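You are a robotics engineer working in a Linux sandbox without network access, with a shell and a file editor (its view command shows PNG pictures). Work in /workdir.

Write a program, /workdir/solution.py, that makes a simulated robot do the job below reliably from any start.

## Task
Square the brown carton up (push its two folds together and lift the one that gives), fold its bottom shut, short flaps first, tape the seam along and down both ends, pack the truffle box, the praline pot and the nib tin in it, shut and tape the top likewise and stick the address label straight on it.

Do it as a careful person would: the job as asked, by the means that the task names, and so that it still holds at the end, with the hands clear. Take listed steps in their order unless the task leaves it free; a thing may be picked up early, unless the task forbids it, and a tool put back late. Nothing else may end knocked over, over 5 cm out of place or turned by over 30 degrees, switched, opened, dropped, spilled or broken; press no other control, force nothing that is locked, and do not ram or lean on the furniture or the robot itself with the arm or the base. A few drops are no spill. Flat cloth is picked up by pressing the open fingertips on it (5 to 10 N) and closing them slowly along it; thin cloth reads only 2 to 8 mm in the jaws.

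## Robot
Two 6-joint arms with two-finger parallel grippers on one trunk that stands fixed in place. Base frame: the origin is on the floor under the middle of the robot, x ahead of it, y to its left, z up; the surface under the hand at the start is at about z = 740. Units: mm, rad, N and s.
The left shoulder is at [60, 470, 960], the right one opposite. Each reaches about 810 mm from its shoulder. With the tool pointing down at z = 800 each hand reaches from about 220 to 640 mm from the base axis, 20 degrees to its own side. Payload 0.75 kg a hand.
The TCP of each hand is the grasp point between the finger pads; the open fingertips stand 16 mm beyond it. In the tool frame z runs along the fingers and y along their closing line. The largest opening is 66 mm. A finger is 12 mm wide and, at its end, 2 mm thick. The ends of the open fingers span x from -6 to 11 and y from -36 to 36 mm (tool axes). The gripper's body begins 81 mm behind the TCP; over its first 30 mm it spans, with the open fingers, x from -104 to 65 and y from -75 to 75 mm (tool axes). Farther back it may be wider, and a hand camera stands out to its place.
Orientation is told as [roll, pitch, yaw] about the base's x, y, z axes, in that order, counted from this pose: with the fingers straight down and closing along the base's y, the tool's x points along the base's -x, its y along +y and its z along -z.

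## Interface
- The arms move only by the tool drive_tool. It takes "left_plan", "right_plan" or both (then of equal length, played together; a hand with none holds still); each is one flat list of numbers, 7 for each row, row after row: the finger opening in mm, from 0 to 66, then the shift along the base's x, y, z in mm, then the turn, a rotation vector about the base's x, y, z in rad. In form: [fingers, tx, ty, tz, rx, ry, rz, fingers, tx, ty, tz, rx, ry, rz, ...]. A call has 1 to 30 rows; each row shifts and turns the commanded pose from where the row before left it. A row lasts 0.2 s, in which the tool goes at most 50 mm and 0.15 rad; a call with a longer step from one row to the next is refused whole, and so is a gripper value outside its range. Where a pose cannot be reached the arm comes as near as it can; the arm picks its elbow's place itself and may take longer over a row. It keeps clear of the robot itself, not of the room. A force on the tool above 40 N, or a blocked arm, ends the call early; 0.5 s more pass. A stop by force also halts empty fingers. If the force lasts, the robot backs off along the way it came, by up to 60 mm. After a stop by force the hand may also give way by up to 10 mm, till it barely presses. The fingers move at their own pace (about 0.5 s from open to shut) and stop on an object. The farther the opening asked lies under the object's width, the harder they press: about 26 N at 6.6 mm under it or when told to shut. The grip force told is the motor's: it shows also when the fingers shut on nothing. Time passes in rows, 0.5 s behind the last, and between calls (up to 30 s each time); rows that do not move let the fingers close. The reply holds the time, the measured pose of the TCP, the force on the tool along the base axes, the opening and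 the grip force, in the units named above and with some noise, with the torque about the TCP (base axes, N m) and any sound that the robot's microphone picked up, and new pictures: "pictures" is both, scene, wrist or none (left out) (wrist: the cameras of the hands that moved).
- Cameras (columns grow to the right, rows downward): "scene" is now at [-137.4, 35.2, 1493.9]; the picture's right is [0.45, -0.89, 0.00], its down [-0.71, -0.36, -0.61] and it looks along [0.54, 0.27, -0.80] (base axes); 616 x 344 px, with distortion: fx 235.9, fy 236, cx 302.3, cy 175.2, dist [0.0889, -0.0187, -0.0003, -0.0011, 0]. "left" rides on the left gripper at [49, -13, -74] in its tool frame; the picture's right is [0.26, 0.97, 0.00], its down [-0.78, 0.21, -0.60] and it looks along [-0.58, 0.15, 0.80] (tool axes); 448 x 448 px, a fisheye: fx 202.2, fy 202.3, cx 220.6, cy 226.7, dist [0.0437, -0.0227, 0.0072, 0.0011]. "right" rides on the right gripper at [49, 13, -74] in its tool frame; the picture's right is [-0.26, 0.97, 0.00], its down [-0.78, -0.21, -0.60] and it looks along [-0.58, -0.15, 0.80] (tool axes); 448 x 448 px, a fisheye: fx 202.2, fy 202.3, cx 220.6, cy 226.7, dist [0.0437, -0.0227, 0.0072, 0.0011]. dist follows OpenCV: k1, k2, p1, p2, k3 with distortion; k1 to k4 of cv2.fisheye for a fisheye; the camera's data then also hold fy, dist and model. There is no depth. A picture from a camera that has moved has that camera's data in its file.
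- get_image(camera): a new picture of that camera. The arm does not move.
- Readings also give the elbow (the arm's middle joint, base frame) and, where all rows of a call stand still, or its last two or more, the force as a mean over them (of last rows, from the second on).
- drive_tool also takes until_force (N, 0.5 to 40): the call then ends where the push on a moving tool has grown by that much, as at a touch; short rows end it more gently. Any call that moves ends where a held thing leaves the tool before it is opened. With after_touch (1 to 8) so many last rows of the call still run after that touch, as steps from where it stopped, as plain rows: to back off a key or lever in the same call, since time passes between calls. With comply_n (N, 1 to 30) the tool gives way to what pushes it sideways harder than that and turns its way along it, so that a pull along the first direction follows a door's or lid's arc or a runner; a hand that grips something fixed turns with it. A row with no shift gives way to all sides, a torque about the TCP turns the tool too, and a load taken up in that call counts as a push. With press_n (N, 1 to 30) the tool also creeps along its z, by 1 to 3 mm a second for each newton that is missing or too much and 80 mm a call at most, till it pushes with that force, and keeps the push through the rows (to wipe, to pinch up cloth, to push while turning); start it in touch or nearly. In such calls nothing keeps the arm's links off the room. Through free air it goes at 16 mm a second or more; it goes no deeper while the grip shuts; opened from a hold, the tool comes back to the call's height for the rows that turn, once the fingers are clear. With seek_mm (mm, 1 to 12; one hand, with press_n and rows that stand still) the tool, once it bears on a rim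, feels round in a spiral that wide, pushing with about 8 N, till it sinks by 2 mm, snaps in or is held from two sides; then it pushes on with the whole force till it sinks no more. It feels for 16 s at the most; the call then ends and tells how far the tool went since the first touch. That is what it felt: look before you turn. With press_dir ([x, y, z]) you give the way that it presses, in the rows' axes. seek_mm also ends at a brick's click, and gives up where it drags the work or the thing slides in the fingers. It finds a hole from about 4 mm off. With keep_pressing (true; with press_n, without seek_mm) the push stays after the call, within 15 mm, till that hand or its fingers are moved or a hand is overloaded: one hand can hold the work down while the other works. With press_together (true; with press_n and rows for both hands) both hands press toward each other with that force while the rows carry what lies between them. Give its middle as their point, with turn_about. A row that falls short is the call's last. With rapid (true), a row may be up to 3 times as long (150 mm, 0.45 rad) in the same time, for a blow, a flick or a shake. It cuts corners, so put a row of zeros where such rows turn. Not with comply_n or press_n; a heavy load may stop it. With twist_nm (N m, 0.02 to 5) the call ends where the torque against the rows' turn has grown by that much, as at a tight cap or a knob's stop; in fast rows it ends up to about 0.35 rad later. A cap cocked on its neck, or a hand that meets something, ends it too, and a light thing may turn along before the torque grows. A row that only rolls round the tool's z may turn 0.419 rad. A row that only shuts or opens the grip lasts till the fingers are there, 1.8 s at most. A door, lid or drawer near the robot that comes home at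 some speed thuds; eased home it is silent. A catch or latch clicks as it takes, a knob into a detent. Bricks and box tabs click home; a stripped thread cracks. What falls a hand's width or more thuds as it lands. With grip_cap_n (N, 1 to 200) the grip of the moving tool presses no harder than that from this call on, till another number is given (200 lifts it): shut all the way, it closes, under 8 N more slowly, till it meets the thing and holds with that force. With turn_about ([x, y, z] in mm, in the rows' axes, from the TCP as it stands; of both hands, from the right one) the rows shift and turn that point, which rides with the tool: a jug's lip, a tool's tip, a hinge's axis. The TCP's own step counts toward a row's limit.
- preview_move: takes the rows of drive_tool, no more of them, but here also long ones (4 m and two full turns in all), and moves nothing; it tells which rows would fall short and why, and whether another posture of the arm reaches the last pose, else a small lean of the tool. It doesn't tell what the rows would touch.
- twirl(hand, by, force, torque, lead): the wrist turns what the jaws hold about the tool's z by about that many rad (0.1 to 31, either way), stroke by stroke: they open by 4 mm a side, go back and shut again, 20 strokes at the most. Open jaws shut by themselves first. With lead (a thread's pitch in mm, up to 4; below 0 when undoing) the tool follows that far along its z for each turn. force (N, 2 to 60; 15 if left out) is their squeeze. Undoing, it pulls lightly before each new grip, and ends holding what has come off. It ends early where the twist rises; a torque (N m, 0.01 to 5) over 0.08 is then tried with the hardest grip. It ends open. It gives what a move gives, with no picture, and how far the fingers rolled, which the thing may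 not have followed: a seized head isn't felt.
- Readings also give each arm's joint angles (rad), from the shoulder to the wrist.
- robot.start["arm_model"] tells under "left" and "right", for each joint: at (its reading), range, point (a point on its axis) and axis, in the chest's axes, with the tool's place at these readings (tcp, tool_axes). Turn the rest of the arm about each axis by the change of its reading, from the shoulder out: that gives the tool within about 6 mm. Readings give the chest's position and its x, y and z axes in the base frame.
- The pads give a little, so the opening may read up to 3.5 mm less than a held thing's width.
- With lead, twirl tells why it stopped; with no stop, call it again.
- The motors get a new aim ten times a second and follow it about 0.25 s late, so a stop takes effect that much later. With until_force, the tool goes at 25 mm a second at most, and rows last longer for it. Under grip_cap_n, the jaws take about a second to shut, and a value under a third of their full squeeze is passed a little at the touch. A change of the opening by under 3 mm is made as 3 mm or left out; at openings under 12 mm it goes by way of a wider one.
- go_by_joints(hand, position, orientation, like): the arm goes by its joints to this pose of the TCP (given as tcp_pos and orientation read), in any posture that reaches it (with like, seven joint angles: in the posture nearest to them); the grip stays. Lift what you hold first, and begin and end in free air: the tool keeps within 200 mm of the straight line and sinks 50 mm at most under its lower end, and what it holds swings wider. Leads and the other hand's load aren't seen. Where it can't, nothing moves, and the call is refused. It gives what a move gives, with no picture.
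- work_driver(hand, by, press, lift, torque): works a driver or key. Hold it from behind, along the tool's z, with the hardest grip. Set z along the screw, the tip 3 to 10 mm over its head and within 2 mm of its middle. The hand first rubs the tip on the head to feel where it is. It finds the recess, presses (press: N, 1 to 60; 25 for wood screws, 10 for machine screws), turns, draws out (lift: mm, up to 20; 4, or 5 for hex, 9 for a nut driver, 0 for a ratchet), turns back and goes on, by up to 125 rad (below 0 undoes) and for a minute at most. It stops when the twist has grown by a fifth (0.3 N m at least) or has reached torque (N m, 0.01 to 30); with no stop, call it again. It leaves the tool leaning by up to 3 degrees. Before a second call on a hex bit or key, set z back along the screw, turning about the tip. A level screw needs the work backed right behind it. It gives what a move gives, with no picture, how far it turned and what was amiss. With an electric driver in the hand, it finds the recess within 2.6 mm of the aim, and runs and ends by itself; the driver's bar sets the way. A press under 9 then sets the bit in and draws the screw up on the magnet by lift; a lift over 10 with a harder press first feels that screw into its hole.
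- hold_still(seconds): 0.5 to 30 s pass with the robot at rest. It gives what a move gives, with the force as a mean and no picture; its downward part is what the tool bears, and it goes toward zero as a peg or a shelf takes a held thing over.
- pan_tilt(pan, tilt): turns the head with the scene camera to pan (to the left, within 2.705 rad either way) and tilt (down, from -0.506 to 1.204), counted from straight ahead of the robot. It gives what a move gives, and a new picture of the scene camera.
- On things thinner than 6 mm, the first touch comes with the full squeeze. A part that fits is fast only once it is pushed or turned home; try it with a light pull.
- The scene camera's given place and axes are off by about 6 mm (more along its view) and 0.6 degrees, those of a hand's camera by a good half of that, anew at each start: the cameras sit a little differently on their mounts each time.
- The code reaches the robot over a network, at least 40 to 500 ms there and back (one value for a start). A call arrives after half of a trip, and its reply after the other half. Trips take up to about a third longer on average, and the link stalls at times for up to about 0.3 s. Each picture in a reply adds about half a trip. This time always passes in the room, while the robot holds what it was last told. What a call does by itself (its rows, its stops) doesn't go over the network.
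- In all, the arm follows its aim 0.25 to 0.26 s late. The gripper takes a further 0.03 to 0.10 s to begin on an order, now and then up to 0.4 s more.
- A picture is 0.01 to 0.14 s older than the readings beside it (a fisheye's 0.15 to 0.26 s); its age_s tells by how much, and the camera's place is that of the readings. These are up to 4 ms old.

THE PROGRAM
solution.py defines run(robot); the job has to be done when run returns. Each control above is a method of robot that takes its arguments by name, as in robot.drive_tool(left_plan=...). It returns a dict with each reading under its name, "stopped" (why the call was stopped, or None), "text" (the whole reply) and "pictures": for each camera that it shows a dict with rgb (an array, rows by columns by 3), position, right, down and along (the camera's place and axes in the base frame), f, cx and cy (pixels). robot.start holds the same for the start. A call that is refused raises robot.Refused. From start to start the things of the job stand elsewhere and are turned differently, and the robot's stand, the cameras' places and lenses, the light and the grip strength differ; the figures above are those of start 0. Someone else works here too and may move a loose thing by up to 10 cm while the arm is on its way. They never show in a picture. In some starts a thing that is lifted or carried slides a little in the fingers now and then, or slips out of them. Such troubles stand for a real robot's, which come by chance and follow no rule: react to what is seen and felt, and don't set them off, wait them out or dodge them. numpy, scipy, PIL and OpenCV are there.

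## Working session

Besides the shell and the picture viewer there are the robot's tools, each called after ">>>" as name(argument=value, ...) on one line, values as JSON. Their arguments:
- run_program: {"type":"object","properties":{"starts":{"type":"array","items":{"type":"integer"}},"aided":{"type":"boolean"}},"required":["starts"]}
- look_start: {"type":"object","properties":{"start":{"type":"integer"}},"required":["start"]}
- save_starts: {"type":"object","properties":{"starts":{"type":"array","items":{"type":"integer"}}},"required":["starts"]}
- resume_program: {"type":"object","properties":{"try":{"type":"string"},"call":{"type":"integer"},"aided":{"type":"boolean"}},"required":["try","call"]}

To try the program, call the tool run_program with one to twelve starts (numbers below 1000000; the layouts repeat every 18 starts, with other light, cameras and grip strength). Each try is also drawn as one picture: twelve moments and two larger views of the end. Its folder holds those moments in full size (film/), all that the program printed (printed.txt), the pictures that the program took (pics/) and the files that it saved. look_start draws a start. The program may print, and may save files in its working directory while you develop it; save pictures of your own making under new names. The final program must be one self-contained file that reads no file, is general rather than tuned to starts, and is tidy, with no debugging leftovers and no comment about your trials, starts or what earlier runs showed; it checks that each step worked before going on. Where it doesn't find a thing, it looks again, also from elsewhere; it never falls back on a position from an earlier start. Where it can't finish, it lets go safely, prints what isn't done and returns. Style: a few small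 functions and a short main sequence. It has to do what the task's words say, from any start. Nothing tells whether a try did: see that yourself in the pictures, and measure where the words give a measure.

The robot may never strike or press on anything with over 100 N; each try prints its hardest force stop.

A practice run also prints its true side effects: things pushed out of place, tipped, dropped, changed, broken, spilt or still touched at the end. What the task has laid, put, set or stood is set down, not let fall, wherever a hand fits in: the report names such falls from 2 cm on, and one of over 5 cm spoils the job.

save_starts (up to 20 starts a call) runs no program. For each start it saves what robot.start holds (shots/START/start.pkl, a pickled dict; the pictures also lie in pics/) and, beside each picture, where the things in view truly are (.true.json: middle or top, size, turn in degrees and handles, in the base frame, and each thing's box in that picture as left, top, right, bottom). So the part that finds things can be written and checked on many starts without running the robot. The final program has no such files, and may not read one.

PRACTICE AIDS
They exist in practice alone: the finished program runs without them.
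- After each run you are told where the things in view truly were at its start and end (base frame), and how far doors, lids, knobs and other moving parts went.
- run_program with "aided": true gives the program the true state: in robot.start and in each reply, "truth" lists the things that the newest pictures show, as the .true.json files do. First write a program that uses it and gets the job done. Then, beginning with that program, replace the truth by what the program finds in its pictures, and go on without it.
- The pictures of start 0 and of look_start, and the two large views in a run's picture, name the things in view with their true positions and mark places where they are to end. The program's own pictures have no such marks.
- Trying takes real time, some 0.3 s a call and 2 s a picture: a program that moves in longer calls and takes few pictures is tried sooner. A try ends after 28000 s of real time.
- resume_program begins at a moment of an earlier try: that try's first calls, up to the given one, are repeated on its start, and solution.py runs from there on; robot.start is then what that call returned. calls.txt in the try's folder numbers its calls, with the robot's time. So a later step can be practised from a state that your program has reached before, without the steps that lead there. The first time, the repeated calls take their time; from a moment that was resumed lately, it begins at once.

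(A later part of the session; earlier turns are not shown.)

```bash
cd /workdir/dev && cat lib1.py box1.py open1.py stand1.py fold1.py
```

```text
import numpy as np, cv2, json, pickle
from scipy.spatial.transform import Rotation as Rot
np.set_printoptions(precision=2,suppress=True,linewidth=200)
R0=np.diag([-1.,1,-1])
A=lambda *v:np.array(v,float)
X,Y,Z=np.eye(3)
rad=np.radians
def rv(v): return Rot.from_rotvec(v).as_matrix()
def lg(R): return Rot.from_matrix(R).as_rotvec()
def Rx(a): c,s=np.cos(a),np.sin(a); return np.array([[1,0,0],[0,c,-s],[0,s,c]])
def Ry(a): c,s=np.cos(a),np.sin(a); return np.array([[c,0,s],[0,1,0],[-s,0,c]])
def Rz(a): c,s=np.cos(a),np.sin(a); return np.array([[c,-s,0],[s,c,0],[0,0,1]])
def rpy(r,p,y): return Rz(y)@Ry(p)@Rx(r)@R0
def to_rpy(R): return Rot.from_matrix(R@R0).as_euler('xyz')
def unit(v): v=np.array(v,float); return v/np.linalg.norm(v)
def frame(z,y=None,x=None):
    z=unit(z)
    if y is None: y=np.cross(z,x)
    y=np.array(y,float);y=unit(y-z*(y@z))
    return np.c_[np.cross(y,z),y,z]
def lean(az,tilt,roll=0):
    "tool pointing down, tipped by tilt toward azimuth az (deg); roll 0: closing line level, hand camera underneath"
    return Rz(rad(az))@Ry(-rad(tilt))@R0@Rz(rad(roll))
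SG={'left':-1,'right':1}
UP,BEND,FORE,HAND=305.9,0.1961,300.,200.
LO=A(-3.054,-1.815,0.25,-3.054,-1.832,-3.054);HI=A(3.054,1.2217,3.106,3.054,2.199,3.054)
def sh(h): return A(60,-470*SG[h],960)
def fk(h,q):
    s=SG[h];B=Rz(s*q[0])
    e=sh(h)+(B@Ry(q[1]+BEND))[:,2]*UP; F=B@Ry(q[1]+q[2]); w=e+F[:,2]*FORE
    R=F@Rz(s*q[3])@Ry(q[4])@Rz(s*q[5])
    return w+R[:,2]*HAND,R,e,w
def wrap(a): return (a+np.pi)%(2*np.pi)-np.pi
def ik(h,p,R,near=None):
    s=SG[h];w=np.array(p,float)-R[:,2]*HAND-sh(h);d=np.linalg.norm(w)
    az=np.arctan2(w[1],w[0]);el=np.arccos(w[2]/d);d=min(d,UP+FORE-.01)
    q2=el-np.arccos((UP**2+d*d-FORE**2)/(2*UP*d))-BEND
    q3=np.pi-np.arccos((UP**2+FORE**2-d*d)/(2*UP*FORE))+BEND
    M=(Rz(az)@Ry(q2+q3)).T@R
    a,b,c=np.arctan2(M[1,2],M[0,2]),np.arccos(np.clip(M[2,2],-1,1)),np.arctan2(M[2,1],-M[2,0])
    Q=[A(s*az,q2,q3,s*a,b,s*c),A(s*az,q2,q3,wrap(s*a+np.pi),-b,wrap(s*c+np.pi))]
    if near is None: return Q[0]
    return min((near+wrap(q-near) for q in Q),key=lambda q:abs(q-near).sum())
def jac(h,q):
    s=SG[h];B=Rz(s*q[0]);F=B@Ry(q[1]+q[2]);p,R,e,w=fk(h,q)
    ax=[A(0,0,s),B[:,1],B[:,1],s*F[:,2],(F@Rz(s*q[3]))[:,1],s*R[:,2]];o=[sh(h),sh(h),e,e,w,w]
    return np.array([np.r_[np.cross(a,p-b)/1000,a] for a,b in zip(ax,o)]).T
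def margin(q): return float(np.min(np.minimum(q-LO,HI-q)))
def follow(h,q,poses):
    Q=[q];p0,Ra=fk(h,q)[:2]
    for t in poses:
        dp,dr=t[0]-p0,lg(t[1]@Ra.T);n=1+int(max(np.linalg.norm(dp)/25,np.linalg.norm(dr)/.12))
        for i in range(1,n+1): Q.append(ik(h,p0+dp*i/n,rv(dr*i/n)@Ra,Q[-1]))
        p0,Ra=t[:2]
    return np.array(Q)
def branch(h,poses,now):
    q=ik(h,*poses[0][:2]);alt=A(*q[:3],wrap(q[3]+np.pi),-q[4],wrap(q[5]+np.pi))
    return max((q,alt),key=lambda q:min(.15,np.minimum(follow(h,q,poses)-LO,HI-follow(h,q,poses))[:,3:].min())-.005*abs(q-now).sum())
def qof(r,h): return np.delete(np.array(r[h+'_joint angles'],float),2)
def levers(q):
    a,b=np.sin(q[1]+BEND),np.sin(q[1]+q[2]);cb=np.cos(q[1]+q[2])
    t=np.sin(q[4])*np.cos(q[3])*cb+np.cos(q[4])*b
    return a,b,t,-np.sin(q[4])*np.sin(q[3])*b,np.cos(q[4])*np.cos(q[3])*b+np.sin(q[4])*cb
def flex(q):
    a,b,t,r,w=levers(q); return A(0,-7.3*a-3.6*b-2.6*t,-8*b+3.4*t,-3*r,-3*w,0)/1000
def sag(q):
    a,b,t,r,w=levers(q); return A(0,a+17.5*b+1.2*t,10.2*b+10*t,9*r,0,0)/1000
K=A(43,265,227,12,37,10)
FRIC=A(1.5,13,5,3,3,3)/1000
CAL0={'right':A(0.0201,0.0204,-0.009,-0.0836,0.0182,-0.0175),'left':A(0.0064,0.0199,-0.0009,0.0169,-0.044,0.0422)}
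LOG=open('log.txt','w') if __name__!='lib1' else None
def say(*a): print(*a,file=LOG,flush=True)
class Arm:
    def __init__(s,h,r,off):
        s.h=h;s.soft=.003;s.off=off;s.push=np.zeros(3);s.at=np.zeros(3);s.weight=0;s.com=np.zeros(3);s.dir=np.zeros(6);s.w=float(r[h+'_width']) if r[h+'_finger_force']<8 else 0.;s.read(r);s.sync()
    def read(s,r):
        h=s.h;s.qr=ik(h,r[h+'_tcp_pos'],rpy(*r[h+'_orientation']),qof(r,h));s.q=s.qr+s.off+flex(s.qr)
        s.p,s.R=fk(h,s.q)[:2];s.F=A(*r[h+'_ft_force']);s.M=A(*r[h+'_moment']);s.width=r[h+'_width']
    def sync(s,measured=False):
        s.aim=s.q.copy();s.cmd=fk(s.h,s.qr if measured else s.qr-sag(s.qr)+FRIC*s.dir)[:2]
    @property
    def goal(s): return fk(s.h,s.aim)[:2]
    def row(s,q):
        s.dir=np.clip(s.dir+(q-s.aim)/s.soft,-1,1);s.aim=q
        R=fk(s.h,q)[1];g=Z*s.weight;W=np.r_[s.push+g,(np.cross(R@s.at,s.push)+np.cross(R@s.com,g))/1000]
        p,R=fk(s.h,q-s.off-flex(q)-sag(q)+FRIC*s.dir+jac(s.h,q).T@W/K)[:2]
        d=np.r_[p-s.cmd[0],lg(R@s.cmd[1].T)];d/=max(1,np.linalg.norm(d[:3])/49.5,np.linalg.norm(d[3:])/.149)
        s.cmd=(s.cmd[0]+d[:3],rv(d[3:])@s.cmd[1]);return [s.w,*d]
def truth_line(r):
    T={t['name'].replace('brown carton','bc'):t for t in r.get('truth') or []};o=[]
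    for n,t in sorted(T.items()):
        if 'now' in t and abs(t['now'])>2.5 and 'back wall' not in n and 'right wall' not in n: o.append('%s=%.0f'%(''.join(w[0] for w in n.split()[1:]),t['now']))
    for n in WATCH:
        if n in T: t=T[n];o.append('%s %s y%.0f t%s'%(n,np.array(t.get('centre',t.get('top'))).astype(int),t['yaw'],t.get('tilt','')))
    return ' '.join(o)
WATCH=['bc','bc inside']
HULL=[(0,36,16),(0,-36,16),(62,25,-62),(62,-25,-62),(-104,22,-95),(-104,-22,-95),(25,75,-72),(25,-75,-72),(-25,75,-72),(-25,-75,-72)]
class Bot:
    def __init__(s,robot,cal=CAL0):
        s.r=robot;s.last=dict(robot.start);s.log=[s.last];s.T={}
        s.arm={h:Arm(h,robot.start,cal[h]) for h in SG};s.L,s.R=s.arm['left'],s.arm['right'];s.n0=0
        for t in robot.start.get('truth') or []: s.T[t['name']]=t
    def keep(s,r):
        r=dict(r);s.last=r;s.log.append(r)
        for h,a in s.arm.items():
            if h+'_tcp_pos' in r: a.read(r);r['q_'+h]=a.q;r['qr_'+h]=a.qr;r['qc_'+h]=ik(h,*a.cmd,a.qr);r['dir_'+h]=a.dir.copy()
        for t in r.get('truth') or []: s.T[t['name']]=t
        for l in r['text'].split('\n'):
            if not l.startswith(('left_','right_','time_s','chest','head pan','stops so','left joints','right joints','pictures')) and l: say('   >>',l[:230])
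        return r
    def save(s): pickle.dump(s.log,open('log.pkl','wb'))
    def look(s,cam='scene',tag=''):
        s.keep(s.r.get_image(camera=cam));s.last['tag']=tag;say(len(s.log)-1,'look',cam,tag,truth_line(s.last));return s.last
    def go(s,v=30,wr=0.11,hold=0,tag='',joints=False,free=True,then=None,gain=.8,**kw):
        "targets: (p,R[,width]) or a list of them"
        tg={h:kw.pop(h) for h in SG if h in kw};tg={h:t if isinstance(t,list) else [t] for h,t in tg.items()}
        rows={h:[] for h in tg};bad={}
        for k in range(len(next(iter(tg.values())))):
            seg={};n=1
            for h,t in tg.items():
                a=s.arm[h];p0,Ra=a.goal;dp=np.array(t[k][0],float)-p0;dr=lg(t[k][1]@Ra.T)
                if len(t[k])>2: a.w=t[k][2]
                seg[h]=(p0,Ra,dp,dr,a.aim.copy(),branch(h,t[k:]+(then or {}).get(h,[]),a.aim) if joints else 0);n=max(n,int(np.ceil(max(np.linalg.norm(dp)/v,np.linalg.norm(dr)/wr)-1e-6)))
                if joints: n=max(n,int(np.ceil(np.linalg.norm(seg[h][5]-a.aim)/wr)))
            for h,(p0,Ra,dp,dr,qa,qb) in seg.items():
                a=s.arm[h]
                for i in range(1,n+1):
                    q=qa+(qb-qa)*i/n if joints else ik(h,p0+dp*i/n,rv(dr*i/n)@Ra,a.aim)
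                    if margin(q-a.off)<0 or q[2]>2.8: bad[h]=q
                    if len(tg[h][k])>3: a.push=a.push+(tg[h][k][3]-a.push)/(n-i+1)
                    rows[h].append(a.row(q))
        if bad: raise RuntimeError('limits %s %s'%(tag,bad))
        for h in tg: rows[h]+=[[s.arm[h].w]+[0]*6]*hold
        N=len(rows[h])
        for i in range(0,N,30):
            k=dict(kw)
            if i+30<N: k.pop('pictures',None)
            r=s.keep(s.r.drive_tool(**{h+'_plan':[float(x) for r in rows[h][i:i+30] for x in r] for h in tg},**k));r['tag']=tag
            cut=r['stopped'] or 'out of reach' in r['text']
            if cut: break
        if cut and 'left the tool' not in r['text'] and 'until_force' not in kw: s.go=None
        o=''
        for h in tg:
            a=s.arm[h];p,R=a.goal
            o+=' %s %s e%s %.1fd F%s w%.1f'%(h[0].upper(),np.round(a.p).astype(int),np.round(a.p-p,1),np.degrees(np.linalg.norm(lg(a.R@R.T))),np.round(a.F).astype(int),a.width)
            if cut: a.sync(True)
            elif free is True or free==h: a.cmd=(a.cmd[0]+gain*(a.p-p),rv(.75*gain*lg(a.R@R.T))@a.cmd[1])
        say(len(s.log)-1,tag,'t%.0f'%r['time_s'],o,'|',truth_line(r) if kw.get('pictures') else '');return r
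    def jump(s,h,*poses,**kw):
        "to the first pose by the joints, in the posture that suits the others"
        a=s.arm[h];q=branch(h,poses,a.aim)
        if q[4]*a.aim[4]<0 or min(abs(q[4]),abs(a.aim[4]))<.2:
            qc=q-a.off-flex(q)-sag(q);p,R=fk(h,qc)[:2]
            s.keep(s.r.go_by_joints(hand=h,position=[*map(float,p)],orientation=[*map(float,to_rpy(R))],like=[*map(float,np.insert(qc,2,0))]))
            a.aim=q;a.cmd=(p,R);a.dir*=0
            return s.go(**{h:poses[0]},**{"hold":1,**kw})
        return s.go(**{h:poses[0]},joints=True,then={h:list(poses)},**kw)
    def travel(s,h,pose,z=1010,load=(),step=.1,tag='travel',**kw):
        a=s.arm[h];q0=a.aim;q1=ik(h,*pose[:2]);pts=np.array([*HULL,*load]);way=[q0]
        if len(pose)>2: a.w=pose[2]
        def lifted(q):
            q=q.copy()
            while (lambda p,R:p[2]+(pts@R[2]).min())(*fk(h,q)[:2])<z and q[1]>-1: q[1]-=.01
            return q
        n=2+int(abs(q1-q0).max()/.15);way=np.array([q0]+[lifted(q0+(q1-q0)*k) for k in np.linspace(0,1,n)]+[q1])
        d=np.r_[0,np.cumsum([max(np.linalg.norm(v-u)/step,np.linalg.norm(fk(h,v)[0]-fk(h,u)[0])/30) for u,v in zip(way,way[1:])])]
        Q=np.array([np.interp(np.linspace(0,d[-1],2+int(d[-1]))[1:],d,c) for c in way.T]).T
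        if margin(q1-a.off)<0: raise RuntimeError('limits %s %s %s'%(tag,h,q1))
        rows=[a.row(q) for q in Q]
        while len(rows)>0:
            r=s.keep(s.r.drive_tool(**{h+'_plan':[float(x) for r in rows[:30] for x in r]}));rows=rows[30:]
            if r['stopped'] or 'out of reach' in r['text']: raise RuntimeError('stopped')
        return s.go(**{h:pose},hold=1,tag=tag,**kw)
    def wait(s,t): s.keep(s.r.hold_still(seconds=t))
    def grip(s,h,w,n=4,**kw): return s.go(**{h:(*s.arm[h].goal,w)},hold=n-1,**kw)
    def rel(s,h,d,**kw): p,R=s.arm[h].goal;return s.go(**{h:(p+d,R)},**kw)
def run(robot):
    b=Bot(robot)
    try: main(b)
    except Exception:
        import traceback;say(traceback.format_exc())
    b.save()
def tip(p,R,*w): return (np.array(p,float)-16*R[:,2],R,*w)
SIDES=('left','right','front','back')
class Box:
    "origin in the middle; axes: toward left wall, toward back wall, toward the top"
    def __init__(s,p,R,th): s.p,s.R,s.th=np.array(p,float),R,th
    def wall(s,n):
        "middle, outward normal, direction along the crease, half width (own axes)"
        d=A(-np.cos(s.th),np.sin(s.th),0);m=A(d[1],-d[0],0)
        return {'left':(110*X+2*m,m,d,75),'right':(-110*X-2*m,-m,-d,75),'front':(-75*d-2*Y,-Y,X,110),'back':(75*d+2*Y,Y,-X,110)}[n]
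    def hinge(s,n,end):
        "pivot, open direction, inward direction, axis (base frame); end -1 bottom, +1 top"
        c,m,e,_=s.wall(n);return s.p+s.R@(c+Z*end*(44 if n in('left','right') else 48)),s.R[:,2]*end,-s.R@m,s.R@e
    def at(s,*v): return s.p+s.R@A(*v)
def truebox(r):
    T={t['name'][13:]:t for t in r['truth'] if t['name'].startswith('brown carton')}
    th=[T[n+' wall']['now'] if n!='back' else 180-T['back wall']['now'] for n in('left','right','back') if n+' wall' in T]
    B=Box(A(0,0,0),np.eye(3),rad(np.mean(th)) if th else np.pi/2);P=[];Q=[]
    for n in SIDES:
        for e,w in((-1,' bottom flap'),(1,' top flap')):
            if n+w in T: P.append(B.hinge(n,e)[0]);Q.append(T[n+w]['pivot'])
        w=n+' wall' if n!='front' else ''
        if w in T: P.append(B.wall(n)[0]);Q.append(T[w]['centre'])
    P,Q=np.array(P),np.array(Q);R,e=Rot.align_vectors(Q-Q.mean(0),P-P.mean(0));B.R=R.as_matrix();B.p=Q.mean(0)-B.R@P.mean(0)
    say('    box',B.p.round(),'a',B.R[:,0],'c',B.R[:,2],'th %.0f n%d e%.1f'%(np.degrees(B.th),len(P),e));return B
def onflap(H,r,a,off=6,s=0):
    P,d,n,e=H;a=rad(a);return P+(d*np.cos(a)+n*np.sin(a))*r+(d*np.sin(a)-n*np.cos(a))*off+e*s
WATCH[:]=[];DRY=False
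def flat(b):
    B=truebox(b.look());return B,B.at(*B.wall('front')[0])*A(1,1,0)+Z*744,unit(B.R[:,0]*A(1,1,0))
def opening(b,top=172):
    D=lean(0,0,0)
    b.go(right=(A(470,-180,830),D,66),left=(A(330,200,950),lean(-90,10,0),66),tag='over',joints=True)
    b.go(right=(A(470,-180,775),D),v=15,hold=2)
    b.go(right=(A(470,-180,764),D),v=4,hold=2,free=False)
    b.go(right=(A(395,-205,764),D),v=10,tag='drag',free=False,hold=2)
    b.go(right=(A(395,-205,850),D))
    B,c,u=flat(b);az=np.degrees(np.arctan2(u[1],u[0]))
    RL=lambda t:lean(az-180,t,0);RR=lean(az,26,0);lf=c+u*110;rf=c-u*260
    b.go(right=tip(rf-u*20+Z*80,RR),left=tip(lf+u*15+Z*100,RL(10)),tag='near',joints=True)
    b.go(right=tip(rf-u*17+Z*12,RR),left=tip(lf+u*13+Z*12,RL(10)),v=12,hold=2)
    b.go(right=tip(rf-u*17+Z*4,RR),left=tip(lf+u*10+Z*2,RL(10)),v=4,hold=2)
    b.go(left=tip(lf+u*10-Z*11,RL(10)),v=4,hold=2,free=False)
    b.go(right=tip(rf+u*22+Z*4,RR),v=5,hold=2,tag='squeeze',free=False)
    arc=lambda a:(Z*np.sin(rad(a))-u*np.cos(rad(a)))*150-u*220
    b.go(right=[tip(lf+arc(a)+u*(26-a/5)-Z*3,RR) for a in(8,16,25,40,55)],v=6,pictures='scene',tag='a55',free=False,hold=2)
    for d,a,t in((0,58,12),(70,60,14),(110,75,32),(140,90,45),(150,102,52)):
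        o=lf-u*d
        b.go(left=tip(o+u*4+Z*2,RL(t)),right=tip(o+arc(a)-Z*2,RR),v=6,pictures='scene',tag='a%d'%a,free=False,hold=2)
    B=truebox(b.last);o=B.at(*B.wall('front')[0])*A(1,1,0)+Z*744+u*110
    b.go(left=tip(o+u*45+Z*10,RL(50)),v=15,free=False)
    b.go(left=tip(o+u*120+Z*170,RL(30)),v=20,pictures='scene')
    b.go(left=(A(330,250,1000),lean(-60,20)),joints=True)
    b.go(right=[tip(o+arc(a)+Z*0,RR) for a in (115,125,135,139)],v=8,pictures='scene',tag='a135',free=False,hold=2);b.wait(8)
    b.go(right=[tip(o+arc(a)+Z*5,RR) for a in (130,115,100,85,75)],v=8,tag='back',free=False)
    b.rel('right',Z*40-u*40,pictures='scene',v=15);truebox(b.last)
def heading(v): return np.degrees(np.arctan2(v[1],v[0]))
def level(az): return A(np.cos(rad(az)),np.sin(rad(az)),0)
def stand(b,B,roof='back',end=-1,to=(411,-152),psi=128,sy=-1):
    P,d,n,e=B.hinge(roof,end);d=unit(d*A(1,1,0));e=np.cross(Z,-d)
    D=frame(-d,y=sy*Z);pitch=lambda a:rv(e*rad(a))@D
    f=level(psi-90);D2=frame(-Z,y=sy*f);g=P+d*5;to=A(*to,740+(76+96 if end<0 else 98)+5)+f*77
    way=[(P+d*100+Z*110,pitch(30),60),(P+d*104+Z*24,pitch(14)),(P+d*50+Z*14,pitch(5)),(g,D),(g+Z*80,pitch(15)),(g+Z*130-d*30,pitch(50)),(to+Z*40,D2),(to,D2)]
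    b.jump('right',*way,tag='over')
    b.go(right=way[1],v=20,hold=2)
    b.go(right=way[2:4],v=10,hold=2,pictures='both',tag='in')
    b.grip('right',0,free=False,tag='pinch')
    b.go(right=way[4:7],v=15,wr=.08,hold=2,pictures='scene',free=False,tag='up');truebox(b.last)
    b.go(right=(to+Z*15,D2),v=10,hold=2)
    b.go(right=(to,D2),v=4,hold=2,pictures='scene',free=False,tag='down');truebox(b.last)
    b.grip('right',40,free=False)
    b.rel('right',Z*60,v=15,pictures='scene',tag='off');return truebox(b.last)
PARK={'left':(A(330,220,1060),lean(-60,20)),'right':(A(400,-430,1060),lean(10,20))}
def ends(B):
    return ('left','right') if B.R[1,0]>0 else ('right','left')
def sides(B):
    "far, near"
    return ('back','front') if B.R[0,1]>0 else ('front','back')
def shorts(b,B,end):
    H=dict(zip(SG,(B.hinge(n,end) for n in ends(B))))
    def f(h,r,a,off,t): return tip(onflap(H[h],r,a,off),lean(heading(H[h][2]),t,0),60)
    both=lambda *k:{h:f(h,*k) for h in SG}
    for h in ('right','left'): b.travel(h,f(h,65,0,25,55))
    b.go(**both(58,0,15,55),v=15,hold=2)
    for a,r,t in ((10,58,55),(30,58,55),(50,55,55),(70,50,52),(95,45,50),(100,45,50)):
        b.go(**both(r,a,7,t),v=6,hold=1,tag='s%d'%a,pictures='scene')
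    b.wait(2);b.look()
    b.go(**{h:[f(h,50,a,10,55) for a in(70,50,30)] for h in SG},v=10)
    b.travel('left',PARK['left'],pictures='scene');return truebox(b.last)
def crease(b,B,n,end,w=26,t=4):
    P,d,m,e=B.hinge(n,end);R=frame(-Z,y=m*np.sign(m[1]))
    at=lambda w,z,gap:tip(P+m*(w/2-2-gap)+Z*z,R,w)
    b.travel('right',at(58,60,10))
    b.go(right=at(58,0,10),v=6,hold=1)
    b.go(right=at(58,-27,10),v=5,hold=2,tag='down')
    b.go(right=at(50,-27,2),v=5,hold=2)
    for k in range(2): b.go(right=at(w,-27,0),v=4,hold=3,pictures='scene' if k else 'none',free=False,tag='w%d'%w)
    b.wait(t)
    b.go(right=at(54,-27,6),v=5,hold=2,free=False)
    b.go(right=at(54,60,6),v=12,hold=1,pictures='scene',tag='off');return truebox(b.last)
def longs(b,B,end,s=35):
    H=dict(zip(SG,(B.hinge(n,end) for n in sides(B))));t=B.R[:,0]*np.sign(B.R[1,0])
    def f(h,r,a,off): return tip(onflap(H[h],r,a,off)+t*s,lean(heading(H[h][2])+{'left':50,'right':40}[h],50,0),0)
    both=lambda *k:{h:f(h,*k) for h in SG}
    for h in ('right','left'): b.travel(h,f(h,75,0,25))
    b.go(**both(62,0,20),v=15,hold=2)
    b.go(**both(62,0,8),v=6,hold=1)
    for a in range(8,90,8):
        for h in SG: b.arm[h].push=-onflap((0*Z,*H[h][1:]),0,a,4*min(1,a/22))
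        b.go(**both(62-a/11,a,6),v=5,hold=1,tag='l%d'%a,pictures='scene',gain=.4);truebox(b.last)
    b.wait(6);truebox(b.look())
    for h in SG: b.arm[h].push=0*Z
    b.go(**{h:[f(h,58,a,10) for a in(70,50,35)] for h in SG},v=10,free=False)
    for h in SG: b.travel(h,PARK[h],pictures='scene')
    return truebox(b.last)
```

```bash
cd /workdir/dev && cat gun1.py tape3.py flip1.py pack1.py top1.py label1.py e35.py; for e in e29 e30 e31 e32 e33 e34 e28 e27; do echo "## $e"; cat $e.py; done; cat dry.py show.py mk.sh lt.sh
```

```text
grasp=lambda g:np.c_[A(np.cos(g),0,np.sin(g)),-Y,A(np.sin(g),0,-np.cos(g))]
GT=grasp(rad(53.2))
GP=A(-44,-12.5,0)
RO=A(141.5,-51,0)
def gunR(t,phi):
    w=np.cross(Z,t);return np.c_[-Z,np.cross(w,-Z),w]@Rz(-rad(phi))
def gun(p,t,phi):
    G=gunR(t,phi);return (p+G@(GP-RO),G@GT)
def inhand(b):
    t=b.T['red tape gun'];c=A(*t['centre']);h=A(*t['handles'][0]);d=(c-h)@b.R.R
    say('    gun c in tool',(c-b.R.p)@b.R.R,'expect',-GP@GT,'gam %.1f yaw %.1f'%(np.degrees(np.arctan2(d[2],d[0])),np.degrees(np.arcsin(-d[1]/np.linalg.norm(d)))-10.3),'M',b.R.M)
def pick(b):
    t=b.T.get('red tape gun',{'yaw':10,'centre':(504,-466,769)});G=Rz(rad(t['yaw']));g=A(*t['centre'])+G@A(-42,-17,-4);D=G@grasp(rad(44))
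    b.travel('right',(g+Z*70,D,50),z=900)
    b.go(right=(g+Z*20,D),v=15,hold=2)
    b.go(right=(g,D),v=5,hold=2)
    b.grip('right',0,tag='grip',free=False)
    b.rel('right',Z*60,v=8,hold=3,tag='lift',free=False)
    b.rel('right',Z*260,v=20,hold=3,pictures='both',tag='lift');inhand(b)
def seam(B):
    t=unit(B.R[:,0]*A(1,1,0));t*=np.sign(t[1]);return B.p+Z*50,t
def holddown(b,B,s=8,f=9):
    c,t=seam(B);R=lean(heading(-t),50,0);at=lambda z:tip(c+t*s+Z*z,R,66)
    b.travel('left',at(55))
    b.go(left=at(36),v=6,hold=1)
    for z,k in((22,.3),(10,.7),(3,1)): b.L.push=-Z*f*k;b.go(left=at(z),v=5,hold=1,free=False)
    b.go(left=at(3),hold=2,pictures='scene',tag='hold',free=False);return truebox(b.last)
GUNPTS=[(RO-GP)@GT+Z*20,(A(35,7.5,0)-GP)@GT+Z*50]
def armed(b): b.R.at=(RO-GP)@GT;b.R.com=(A(30,0,0)-GP)@GT;b.R.weight=4
def roller(b,c,t):
    g=b.T['red tape gun'];w=np.cross(Z,t);C=A(*g['centre']);d=unit(C-A(*g['handles'][0]));a=np.arctan2(d@t,-d[2])+rad(10.3)
    r=A((C-c)@t,C[2]-c[2])+141.5*A(np.sin(a),-np.cos(a))+51*A(np.cos(a),np.sin(a))
    say('    phi %.0f s,z %s lat %.1f M %.2f'%(np.degrees(a),r.round(1),(C-c)@w+141*d@w,b.R.M@w))
def seenroller(b,c,t):
    g=b.T['red tape gun'];w=np.cross(Z,t);C=A(*g['centre']);d=unit(C-A(*g['handles'][0]));a=np.arctan2(d@t,-d[2])+rad(10.3)
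    r=A((C-c)@t,C[2]-c[2])+141.5*A(np.sin(a),-np.cos(a))+51*A(np.cos(a),np.sin(a));lat=(C-c)@w+141*d@w
    fkp=b.R.p+b.R.R@((RO-GP)@GT)-c
    say('    phi %.0f s,z %s lat %.1f M %.2f fk %s'%(np.degrees(a),r.round(0),lat,b.R.M@w,A(fkp@t,fkp[2],fkp@w).round(0)));return c+t*r[0]+Z*r[1]+w*lat
def tape(b,B):
    B=holddown(b,B)
    c,t=seam(B);w=np.cross(Z,t);armed(b);a=b.R
    def roll(*way,n=0*Z,press=0,gain=.8,tag='',**k):
        if press: k.update(press_n=press,press_dir=[*map(float,n)])
        r=b.go(right=[gun(c+t*s+Z*z,t,P) for s,z,P in way],**{'v':5,'wr':.05,'hold':1,'free':False,'pictures':'both','tag':tag,**k})
        e=0*Z if DRY else seenroller(b,c,t)-c-t*way[-1][0]-Z*way[-1][1];assert np.linalg.norm(e)<40
        a.cmd=(a.cmd[0]+gain*(e-n*(n@e)),a.cmd[1]);return e
    b.travel('right',gun(c-t*164+Z*10,t,50),z=930,load=GUNPTS,step=.07,pictures='both');inhand(b)
    roll((-149,-32,52),v=15,hold=2)
    roll((-132,-32,52),hold=2,tag='near')
    roll((-128,-32,52),n=t,press=4,hold=12,tag='press')
    roll((-126,-12,50),n=t,press=4,v=3,tag='leg')
    e=roll((-126,14,46),v=3,hold=2,tag='edge',gain=0)
    s=max(-104,-126+e@t);a.cmd=(a.cmd[0]+t*(e@t),a.cmd[1]);a.aim=ik('right',*gun(c+t*(e@t-126)+Z*14,t,46),a.aim)
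    roll((-106,16,0),wr=.08,hold=2,tag='turn')
    roll((-104,13,0),n=-Z,press=1,hold=10,tag='top')
    for s,P in((-70,-8),(-30,-12)): roll((s,12,P),n=-Z,press=1,tag='s%d'%s)
    b.L.push=0*Z;b.rel('left',Z*45+t*30,v=8,tag='Loff',free=False)
    R=lean(heading(-t)-45,50);at=lambda z:tip(c+t*60-w*58+Z*z,R,0)
    b.go(left=at(40),v=15,hold=1);b.go(left=at(8),v=6,hold=1);b.L.push=-Z*9;b.go(left=at(3),v=3,hold=2,free=False,tag='Lhold')
    for s,P in((20,-12),(70,-12),(95,-12),(108,-12)): roll((s,12,P),n=-Z,press=1,tag='s%d'%s)
    roll((108,34,-12),hold=2,tag='lift',gain=1)
    roll((112,18,-12),hold=2,tag='lift')
    roll((120,18,-52),wr=.08,hold=2,tag='turn')
    roll((130,14,-52),(131,-2,-52),hold=2,tag='edge')
    roll((126,0,-52),n=-t,press=4,hold=10,tag='press',gain=0)
    e=0*Z if DRY else seenroller(b,c,t)-c-t*126;z=min(0,e[2]);a.cmd=(a.cmd[0]+e-t*(t@e),a.cmd[1]);a.aim=ik('right',*gun(c+t*126+Z*z,t,-52),a.aim)
    for z in(-28,-42): roll((126,z,-52),n=-t,press=4,v=3,tag='leg')
    for P in(-42,-34,-26): roll((114+max(12,23*np.cos(rad(P))+13.5*np.sin(rad(P))),-42,P),n=t,tag='P%d'%P)
    roll((175,-42,-26),tag='off',gain=0,n=t);roll((175,40,-26),v=10,tag='off')
    b.travel('right',gun(c-t*164+Z*100,t,10),z=960,load=GUNPTS,step=.07,pictures='both')
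    b.L.push=0*Z;b.rel('left',Z*45,v=8,tag='Loff',free=False)
def ends_look(b,B):
    c,t=seam(B)
    for h in SG:
        d=t*SG[h];b.travel(h,(c-d*190+Z*45,lean(heading(d)+(15 if h=='left' else 0),35),66),z=900,pictures='both',tag='end')
def flip(b,B,to=(390,-168),psi=124,mid=122,f=9,sg=-1,w=50,dz=74):
    c,t=seam(B);p0=c-Z*dz;a0=heading(t);p1=A(390,-150,895);p2=A(*to,740+dz)
    def both(p,az,tilt,turn,gap=0):
        t=level(az);R=rv(t*rad(turn)*sg)@lean(az,tilt if turn<90 else 180-tilt,180);L=lean(az+184,79,15)
        return {'right':(p-t*(114+gap+6*np.cos(rad(tilt)))-R@A(2,0,16),R,w,t*F),'left':(p+t*(114+gap)-rv(t*rad(turn)*sg)@Z*13-L@A(2,0,16),L,0,-t*F)}
    def go(*way,**k):
        for h in SG: b.arm[h].soft=.03 if F else .003;b.arm[h].at=A(2,0,-20)
        P=[both(*x) for x in way];b.go(**{h:[p[h] for p in P] for h in SG},**{'v':4 if F else 6,'wr':.03 if F else .08,'free':False,'hold':1,'pictures':'scene' if k.get('tag') else 'none',**k})
        if k.get('tag'): truebox(b.last)
    F=0
    for h in SG: b.travel(h,both(p0+Z*25,a0,82,0,35)[h],z=950)
    go((p0,a0,83,0,20),free=True,hold=2);go((p0,a0,83,0,6),free=True,v=5);go((p0,a0,83,0),v=3)
    for F in(f/2,f): go((p0,a0,83,0),hold=2)
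    go((p0+Z*15,a0,83,0),tag='lift')
    go((p1,mid,90,0),tag='yaw')
    go(*[(p1,mid,90,k) for k in range(20,181,20)],wr=.12,tag='turn')
    assert DRY or truebox(b.last).R[2,2]>.5
    go((p2+Z*25,psi,83,180),tag='back');assert DRY or truebox(b.last).p[2]>795
    go((p2,psi,83,180),tag='down',v=3)
    for F in(f/2,0): go((p2,psi,83,180),hold=2)
    go((p2+Z*10,psi,80,180,20));go((p2+Z*150,psi,65,180,45),v=20,free=True,tag='off')
    return truebox(b.last)
def putback(b):
    G=Rz(rad(10));g=A(504,-466,769)+G@A(-42,-19,-2);D=G@GT
    b.travel('right',(g+Z*120,D),z=900,load=GUNPTS,step=.07)
    b.go(right=(g+Z*30,D),v=15,hold=2,pictures='both');inhand(b)
    b.go(right=(g+Z*8,D),v=5,hold=2)
    b.go(right=(g-Z*2,D),v=3,hold=2,free=False,tag='down')
    b.R.weight=0;b.grip('right',50,free=False)
    b.rel('right',Z*80,v=10,hold=1,pictures='both',tag='off');say(b.T['red tape gun'])
def grid(*axes): return np.stack(np.meshgrid(*axes),-1).reshape(-1,len(axes))
def hull(w):
    P=[grid((2-a,2+a),(-w/2-t,-w/2,w/2,w/2+t),[z]) for z,a,t in((16,6,2),(-14,19,15),(-45,30,28))]
    return np.vstack(P+[grid((-25,25),(-75,-38,0,38,75),(-72,-100)),grid((37,62),(-25,25),(-62,-86)),grid((-45,-104),(-22,22),(-95,-130)),grid((-25,25),(-30,30),(-140,-200))])
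OPEN=hull(66)
def clearance(P,things):
    c=99
    for p,az,half,top in things:
        d=abs((P-p)@Rz(rad(az)))[:,:2]-half
        c=min(c,np.maximum(np.linalg.norm(np.maximum(d,0),axis=1)+np.minimum(d.max(1),0),P[:,2]-top).min())
    return c
def ease(h,p,R,things):
    q=ik(h,p,R);w=p-R[:,2]*HAND
    return min(clearance(p+OPEN@R.T,things),100*margin(q),100*q[4]-25,600-np.linalg.norm(w-sh(h)),max(w[0]-205,w[2]-865))
SIZE={'truffle box':(65,22.5,34),'praline pot':(27,27,67),'nib tin':(28,28,72),'label feeder':(75,60,75)}
def prism(n,p,az): return (A(p[0],p[1],0),az,A(*SIZE[n][:2]),740+SIZE[n][2])
def plan(n,p,yaw,things,tilt,off):
    box=n=='truffle box';z=740+SIZE[n][2]-(4 if box else 10);best=(-99,)
    p=A(p[0],p[1],z);picks={t:max((ease('left',p,lean(a,t),things)-t/20,a) for a in((yaw,yaw+180) if box else range(-180,180,15))) for t in(0,12,24,36)}
    for x,y,az in grid(range(310,530,25),range(0,140,20),range(20,110,20)):
        H=A(x,y,z);foot=grid((-1,0,1),(-1,1),[0])*SIZE[n]@Rz(rad(az)).T+H*A(1,1,0)
        s=min(clearance(foot,things)+5,foot[:,0].min()-255,ease('right',H+level(az)*off,lean(az,tilt),things))
        if s<best[0]: continue
        for t,(e,a) in picks.items():
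            for a2 in((az,az-180) if box else range(-120,1,40)):
                k=min(s,e,ease('left',H,lean(a2,t),things),25)+.1*min(s,25)+.1*min(e,25)-5
                if k>best[0]: best=(k,(p,lean(a,t)),(H,lean(a2,t)),(H+level(az)*off,lean(az,tilt)),(x,y,az,t,a,a2,round(s),round(e)))
    return best
def take(b,h,n,p,R,F=12):
    c=A(*b.T[n]['centre'])
    b.travel(h,(p+Z*90,R,66),z=940 if h=='right' else 900)
    b.go(**{h:(p+Z*35,R)},v=15,hold=2,pictures='wrist');d=A(*b.T[n]['centre'])-c
    if np.linalg.norm(d)>5: say('moved',d);b.rel(h,Z*60);return False
    b.go(**{h:(p,R)},v=8,hold=2)
    b.grip(h,0,n=7,grip_cap_n=F,free=False,tag='grip')
    b.rel(h,Z*100,v=12,hold=2,pictures='both',tag='lift');return True
def pack(b,B,n,things,a,s,tilt,off,yaw=0):
    for i in range(3):
        t=b.T[n];k,pick,put,again,info=plan(n,t['centre'],t['yaw'],things,tilt,off);say(n,k,np.array(info))
        if take(b,'left',n,*pick): break
    p,R=put;hang=[(0,0,75)]
    b.travel('left',(p+Z*100,R),z=850,load=hang)
    b.go(left=(p+Z*15,R),v=12,hold=2);b.go(left=(p,R),v=4,hold=2,free=False,tag='down');b.grip('left',66,free=False)
    b.rel('left',Z*100,v=15);b.travel('left',PARK['left'],z=900,pictures='scene');say(b.T[n],p)
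    for i in range(3):
        c=p if DRY else A(*b.T[n]['centre'])
        if take(b,'right',n,again[0]+(c-p)*A(1,1,0),again[1]): break
    t=unit(B.R[:,0]*A(1,1,0));t*=np.sign(t[1]);f=np.cross(t,Z);p=B.p*A(1,1,0)+t*a+f*s+Z*(p[2]+5);R=lean(heading(f*s)+yaw,tilt)
    b.rel('right',Z*90,v=15)
    b.travel('right',(p+Z*190,R),z=930,load=hang,pictures='both');say(b.T[n])
    b.go(right=(p+Z*165,R),v=10,hold=2)
    for z in(120,70,25): b.go(right=(p+Z*z,R),v=10,hold=2,pictures='both',tag='z%d'%z);truebox(b.last)
    b.go(right=(p,R),v=4,hold=2,free=False,pictures='both',tag='down');truebox(b.last)
    b.grip('right',2*SIZE[n][1]+10,free=False)
    b.rel('right',Z*180,v=12,pictures='both',tag='out');B=truebox(b.last);say(b.T[n],(A(*b.T[n]['centre'])-B.p)@np.c_[t,f,Z]);return B
def closetop(b,B):
    end=1;H=dict(zip(SG,(B.hinge(n,end) for n in ends(B))));t=B.R[:,0]*np.sign(B.R[1,0])
    def f(h,r,a,off,t,w=60): return tip(onflap(H[h],r,a,off),lean(heading(H[h][2]),t,0),w)
    both=lambda *k:{h:f(h,*k) for h in SG}
    b.grip('left',60,grip_cap_n=200);b.grip('right',60,grip_cap_n=200)
    for h in ('right','left'): b.travel(h,f(h,65,0,25,55),z=940)
    b.go(**both(58,0,15,55),v=15,hold=2)
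    for a,r,k in ((10,58,55),(30,58,55),(50,55,55),(70,50,52),(92,45,50)):
        b.go(**both(r,a,7,k),v=6,hold=1,tag='s%d'%a,pictures='scene')
    b.wait(2);truebox(b.look())
    b.go(**{h:[f(h,50,a,10,55) for a in(70,50,30)] for h in SG},v=10)
    b.go(left=f('left',60,30,40,55,0),hold=2,pictures='scene');B=truebox(b.last)
    P,d,m,e=B.hinge(ends(B)[1],end);R=frame(-Z,y=m*np.sign(m[1]));at=lambda w,z,gap:tip(P+m*(w/2-2-gap)+Z*z,R,w)
    b.travel('right',at(58,60,10),z=920)
    b.go(right=at(58,0,10),v=6,hold=1)
    b.go(right=at(58,-27,10),v=5,hold=2,tag='down')
    b.go(right=at(50,-27,2),v=5,hold=2)
    for k in range(2): b.go(right=at(22,-27,0),v=4,hold=3,pictures='scene' if k else 'none',free=False,tag='w26')
    b.wait(4)
    b.go(right=at(54,-27,6),v=5,hold=2,free=False)
    b.go(right=at(54,90,6),v=12,hold=1,pictures='scene',tag='off');B=truebox(b.last)
    H['left']=B.hinge(ends(B)[0],end);G=dict(zip(SG,(B.hinge(n,end) for n in sides(B))))
    def g(h,r,a,off): return tip(onflap(G[h],r,a,off)+t*45,lean(heading(G[h][2])+{'left':50,'right':40}[h],50,0),0)
    def fold(h,angles):
        for a in angles:
            b.arm[h].push=-onflap((0*Z,*G[h][1:]),0,a,4*min(1,a/22))
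            b.go(**{h:g(h,62-a/11,a,6)},v=5,hold=1,tag='l%d'%a,pictures='scene',gain=.4);truebox(b.last)
    b.travel('right',g('right',75,0,25),z=940);b.go(right=g('right',62,0,12),v=8,hold=2)
    b.go(left=f('left',40,50,10,50,0),v=8,hold=1)
    for a in(65,80,90): b.L.push=-onflap((0*Z,*H['left'][1:]),0,a,(a-50)/8);b.go(left=f('left',40,a,6,50,0),v=4,hold=2,gain=.4,pictures='scene',tag='hold')
    b.L.push=-Z*12;b.go(left=f('left',36,94,5,50,0),v=3,hold=2,free=False,pictures='scene',tag='press')
    fold('right',range(8,41,8))
    b.L.push=0*Z;b.rel('left',Z*12+t*25,v=6,free=False);b.rel('left',Z*50+t*60,v=12,pictures='scene',tag='Loff',hold=1)
    fold('right',range(48,90,8));b.R.push=-Z*11;b.go(right=g('right',54,90,4),hold=2,free=False,pictures='scene');B=truebox(b.last);G['left']=B.hinge(sides(B)[0],end)
    b.travel('left',g('left',75,0,25),z=940);b.go(left=g('left',62,0,10),v=8,hold=2)
    fold('left',range(8,90,8))
    b.wait(6);truebox(b.look())
    for h in SG: b.arm[h].push=0*Z
    b.go(**{h:[g(h,58,a,10) for a in(70,50,35)] for h in SG},v=10,free=False)
    for h in SG: b.travel(h,PARK[h],z=950,pictures='scene')
    return truebox(b.last)
def lab(b):
    t=b.T['address label'];say('    label',t['centre'],t['size'],t['yaw'],t.get('tilt'),t['foot_top_z'],'tool',(A(*t['centre'])-b.L.p)@b.L.R)
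def takelabel(b,tilt=72):
    l=b.T.get('address label',{'yaw':-90,'centre':(615,200,815)});az=l['yaw']+90;d=level(az);p=A(*l['centre'])-d*55;R=lean(az,tilt,90)
    b.travel('left',(p-d*60+Z*15,R,24),z=900,pictures='both',tag='near')
    b.go(left=(p-d*26+Z*2,R),v=10,hold=2,pictures='both',tag='near')
    b.go(left=(p+Z*2,R),v=5,hold=2,pictures='both',tag='in');lab(b)
    b.grip('left',0,free=False,pictures='both',tag='pinch');lab(b)
    for k in(15,35,70): b.rel('left',-d*k+Z*k/4,v=5,hold=1,free=False,pictures='both',tag='pull');lab(b)
    b.rel('left',Z*60,v=10,hold=1,pictures='both',tag='up');lab(b)
def laylabel(b,B):
    c,t=seam(B);w=np.cross(Z,t);at=lambda s,z,k:(c+t*s+Z*z,lean(heading(-t),k,90))
    for s,z,k in((44,62,72),(46,48,72),(52,32,70),(55,20,66),(55,13,64)): b.go(left=at(s,z,k),v=5,hold=2,pictures='both',tag='lay');lab(b);b.look('right')
    R=lean(heading(t),28,0);on=lambda s,z,f=0:(*tip(c+t*s+Z*z,R,44),-Z*f)
    b.travel('right',on(-40,40),z=900)
    b.go(right=on(-40,6),v=8,hold=1);b.go(right=on(-40,0,6),v=3,hold=2,free=False,pictures='both',tag='press');lab(b)
    b.go(right=on(-5,0,6),v=5,hold=2,free=False,pictures='both',tag='rub');lab(b)
    b.grip('left',10,free=False,pictures='both',tag='open');lab(b)
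    for s,z in((70,18),(100,30)): b.go(left=at(s,z,64),v=4,hold=1,free=False,pictures='both',tag='out');lab(b)
    b.go(left=at(160,80,64),v=15,hold=1,pictures='both',tag='out');lab(b)
    b.go(right=on(50,0,6),v=5,hold=2,free=False,pictures='both',tag='rub');lab(b)
    b.go(right=on(50,60),v=8,hold=2,free=False,pictures='both',tag='off');lab(b)
    b.travel('right',(A(700,-180,900),lean(0,55),66),z=900,pictures='wrist',tag='leaflet')
def flatcentre(b):
    t=[t for t in b.r.start['truth'] if t['name']=='brown carton inside'][0];u=level(t['yaw']);v=np.cross(Z,u);return A(*t['top'][:2],750)+v*42+u*75,u,v
def views(h,c,u,v,n,rng):
    G=np.array([c+u*i*185+v*j*123 for i in np.linspace(-1,1,7) for j in np.linspace(-1,1,5)]);out=[]
    while len(out)<n:
        p=c+A(rng.uniform(-220,150),rng.uniform(-200,200)-60*SG[h],rng.uniform(130,270));R=lean(rng.uniform(-180,180),rng.uniform(0,85),rng.uniform(-180,180))
        q=ik(h,p,R);w=p-R[:,2]*200
        if margin(q)<.17 or q[4]<.4 or q[2]<.7 or q[2]>2.6 or w[0]<200 or (p[2]+(np.array(HULL)@R[2]).min())<870 or p[0]>640: continue
        d=(G-p)@R-A(49,13*SG[h],-74);d/=np.linalg.norm(d,axis=1)[:,None]
        seen=(d@A(-.58,-.15*SG[h],.8)>np.cos(1.05))&(d[:,0]>-.4)
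        want=[(0,.8),(.8,1.8),(1.8,3)][len(out)%3]
        if seen.mean()>.6 and want[0]<=abs(q[3])<want[1]: out.append((p,R,q))
    way=[out.pop(0)]
    while out: way.append(out.pop(int(np.argmin([abs(o[2]-way[-1][2]).max() for o in out]))))
    return way
def main(b):
    for a in b.arm.values(): a.off=0*a.off;a.read(b.r.start);a.sync()
    c,u,v=flatcentre(b) if not DRY else (A(480,-130,750),-Y,X)
    rng=np.random.default_rng(int(b.r.start['left_tcp_pos'][0]))
    b.keep(b.r.pan_tilt(pan=0.,tilt=.95))
    for h in SG: b.travel(h,PARK[h],z=950,step=.14)
    b.look()
    for h in SG:
        for p,R,q in views(h,c,u,v,21,rng):
            b.travel(h,(p,R,66),z=880,step=.14);b.wait(.6);r=b.last;b.look(h);b.last['of']=r
        b.travel(h,PARK[h],z=950,step=.14)
    for pan,tilt in((.3,.8),(-.3,1.1),(0,.95)): b.keep(b.r.pan_tilt(pan=pan,tilt=tilt))
## e29
def main(b):
    b.r.pan_tilt(pan=.1,tilt=.95);B=truebox(b.look());b.travel('left',PARK['left'],z=950);b.travel('right',(A(420,-330,1060),lean(20,20)),z=960);b.look()
    todo=['truffle box','praline pot','nib tin']
    for k in((-20,20,26,20),(33,32,22,0),(33,-32,22,0,-10)):
        n=todo.pop(0);things=[prism(m,b.T[m]['centre'],b.T[m]['yaw']) for m in todo]+[prism('label feeder',(625,200),0),(B.p*A(1,1,0),heading(B.R[:,0]),A(114,79),916)]
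        B=pack(b,B,n,things,*k)
## e30
def main(b):
    b.r.pan_tilt(pan=-.2,tilt=.95);closetop(b,truebox(b.look()))
## e31
def main(b):
    B=truebox(b.look());pick(b);tape(b,B);putback(b);ends_look(b,B)
## e32
def ends_look(b,B):
    c,t=seam(B)
    for h in SG:
        d=t*SG[h];b.travel(h,(c-d*190+Z*25,lean(heading(d)+(15 if h=='left' else 0),45),66),z=900,pictures='wrist',tag='end')
def main(b):
    B=truebox(b.look());say(b.r.preview_move(right_plan=[50,0,0,0,0,0,0]));say(b.r.preview_move(right_plan=[50,10,0,0,0,0,0,50,800,0,0,0,0,0])['text']);ends_look(b,B)
## e33
def main(b):
    B=truebox(b.look());c,t=seam(B)
    takelabel(b)
    b.travel('right',(c+A(130,-150,90),lean(100,60),66),z=900)
    R=lean(heading(-t),72,90)
    b.go(left=(c+t*150+Z*110,R),v=15,hold=1);b.go(left=(c+t*55+Z*90,R),v=15,hold=2,pictures='both',tag='over');lab(b);b.look('right')
## e34
def main(b):
    B=truebox(b.look());b.L.w=0;laylabel(b,B)
## e28
def main(b):
    def trial(tr,tl,azl,wl,f=10):
        B=truebox(b.look());c,t=seam(B);p0=c-Z*63;say('TRIAL',tr,tl,azl,wl,f)
        def both(p,gap=0):
            R=lean(heading(t),tr);L=lean(heading(-t)+azl,tl)
            return {'right':(p-t*(114+gap+6*np.cos(rad(tr)))-R@A(2,0,16),R,50),'left':(p+t*(114+gap+2)-L@A(0,0,16),L,wl)}
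        def go(*x,F=0,**k):
            for h in SG: b.arm[h].push=t*SG[h]*F;b.arm[h].at=A(2,0,-20)
            b.go(**both(*x),**{'v':8,'free':False,'hold':1,'pictures':'scene' if k.get('tag') else 'none',**k})
            if k.get('tag'):
                B=truebox(b.last);a=B.R[2,0]*np.sign(B.R[1,0])*114;say('ENDS F',F,'L %.0f R %.0f'%(B.p[2]+a-864,B.p[2]-a-864),b.L.F,b.R.F);return B.p[2]
        b.go(**both(p0,30),hold=1,wr=.05)
        go(p0,20,free=True,hold=2);go(p0,6,free=True,v=5);go(p0,v=3)
        go(p0,F=f/2,hold=2);go(p0,F=f,hold=2)
        go(p0+Z*18,F=f,v=4,tag='lift')
        for F in (6,4,3,2,1):
            if go(p0+Z*18,F=F,tag='x',hold=2)<866 and not DRY: break
        go(p0);go(p0,30,free=True)
    c,t=seam(truebox(b.look()));b.travel('left',(c+t*170-Z*30,lean(-46,84),0),z=950)
    b.travel("right",(c-t*170-Z*30,lean(heading(t),70)),z=950)
    trial(78,85,4,0);trial(72,78,4,0);trial(66,80,18,0);trial(78,72,4,0)
## e27
def main(b):
    flip(b,truebox(b.look()))
# dry run of solution.py against an ideal robot: checks joint limits and reach.  usage: dry.py [run idx] ; env V=1 verbose
import sys,pickle,os,glob,numpy as np
os.chdir('/tmp');sys.path.insert(0,'/workdir')
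import solution as S
class Fake:
    def __init__(s):
        s.start=pickle.load(open(sorted(glob.glob('/workdir/runs/'+(sys.argv[1] if len(sys.argv)>1 else '012')+'*'))[-1]+'/log.pkl','rb'))[int(sys.argv[2]) if len(sys.argv)>2 else 0];s.cur=dict(s.start);s.cur['stopped']=None;s.cur['text']=''
    def __getattr__(s,n): return lambda **k:dict(s.cur)
    def go_by_joints(s,**k): print('by joints',k['hand']);return dict(s.cur)
    def drive_tool(s,**k):
        for h in('left','right'):
            a=s.b.arm[h];q=a.aim-a.off-S.flex(a.aim);p,R=S.fk(h,q)[:2]
            if np.linalg.norm(S.fk(h,q)[3]-S.sh(h))>600: print('REACH',h,p.round())
            s.cur[h+'_tcp_pos']=p;s.cur[h+'_orientation']=S.to_rpy(R);s.cur[h+'_joint angles']=np.insert(q,2,0)
        if os.environ.get('Q'): print('      q',s.b.L.aim,s.b.R.aim)
        return dict(s.cur)
f=Fake();f.b=S.Bot(f);S.LOG=sys.stdout if os.environ.get('V') else open(os.devnull,'w')
S.inhand=S.roller=lambda *b:None;S.DRY=True
if os.environ.get('X'): b=f.b;exec(os.environ['X'],dict(vars(S),b=b))
else: S.main(f.b)
print('ok')
# show.py run [cam] [idx...] : montage of logged pictures (scene cropped round the work)
import sys,glob,pickle,cv2,numpy as np
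sys.path.insert(0,'/workdir/dev')
from cam import proj
import os
run=sorted(glob.glob('/workdir/runs/*'+sys.argv[1]+'*'))[-1] if sys.argv[1]!='-' else sorted(glob.glob('/workdir/runs/*'))[-1]
cams=sys.argv[2].split(',') if len(sys.argv)>2 else ['scene'];idx=[int(a) for a in sys.argv[3:]]
L=pickle.load(open(run+'/log.pkl','rb'));ims=[];S=int(os.environ.get('S',390));W=int(os.environ.get('W',85))
for i,r in enumerate(L):
    if (idx and i not in idx) or (not idx and i==0): continue
    for cam in cams:
        c=(r.get('pictures') or {}).get(cam)
        if c is None: continue
        im=c['rgb'][:,:,::-1]
        if cam=='scene':
            u=proj(c,eval(os.environ.get('C','[400,-120,850]')));im=cv2.getRectSubPix(np.ascontiguousarray(im),(2*W,2*W),(float(u[0]),float(u[1])))
        im=cv2.resize(im,(S,S),interpolation=cv2.INTER_CUBIC);cv2.putText(im,'%d %s %s'%(i,cam[0],r.get('tag','')),(3,14),0,.5,(0,255,255),1);ims.append(im)
cols=min(len(ims),int(os.environ.get('N',4)))
while len(ims)%cols: ims.append(ims[0]*0)
cv2.imwrite('/tmp/m.png',np.vstack([np.hstack(ims[i:i+cols]) for i in range(0,len(ims),cols)]))
#!/bin/bash
cat /workdir/dev/lib1.py - > /workdir/solution.py
#!/bin/bash
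X='bbf|fbf|lbf|lw|rbf|ltf|rtf|btf|ftf' /workdir/dev/lb.sh | awk '/^ phi/{printf "%s",$0;next}{printf "\n%s",$0}' | sed -E 's/ t[0-9]+ R \[[^]]*\] e\[[^]]*\]//; s/ w2[0-9.]+ \|//' | cut -c1-200
```

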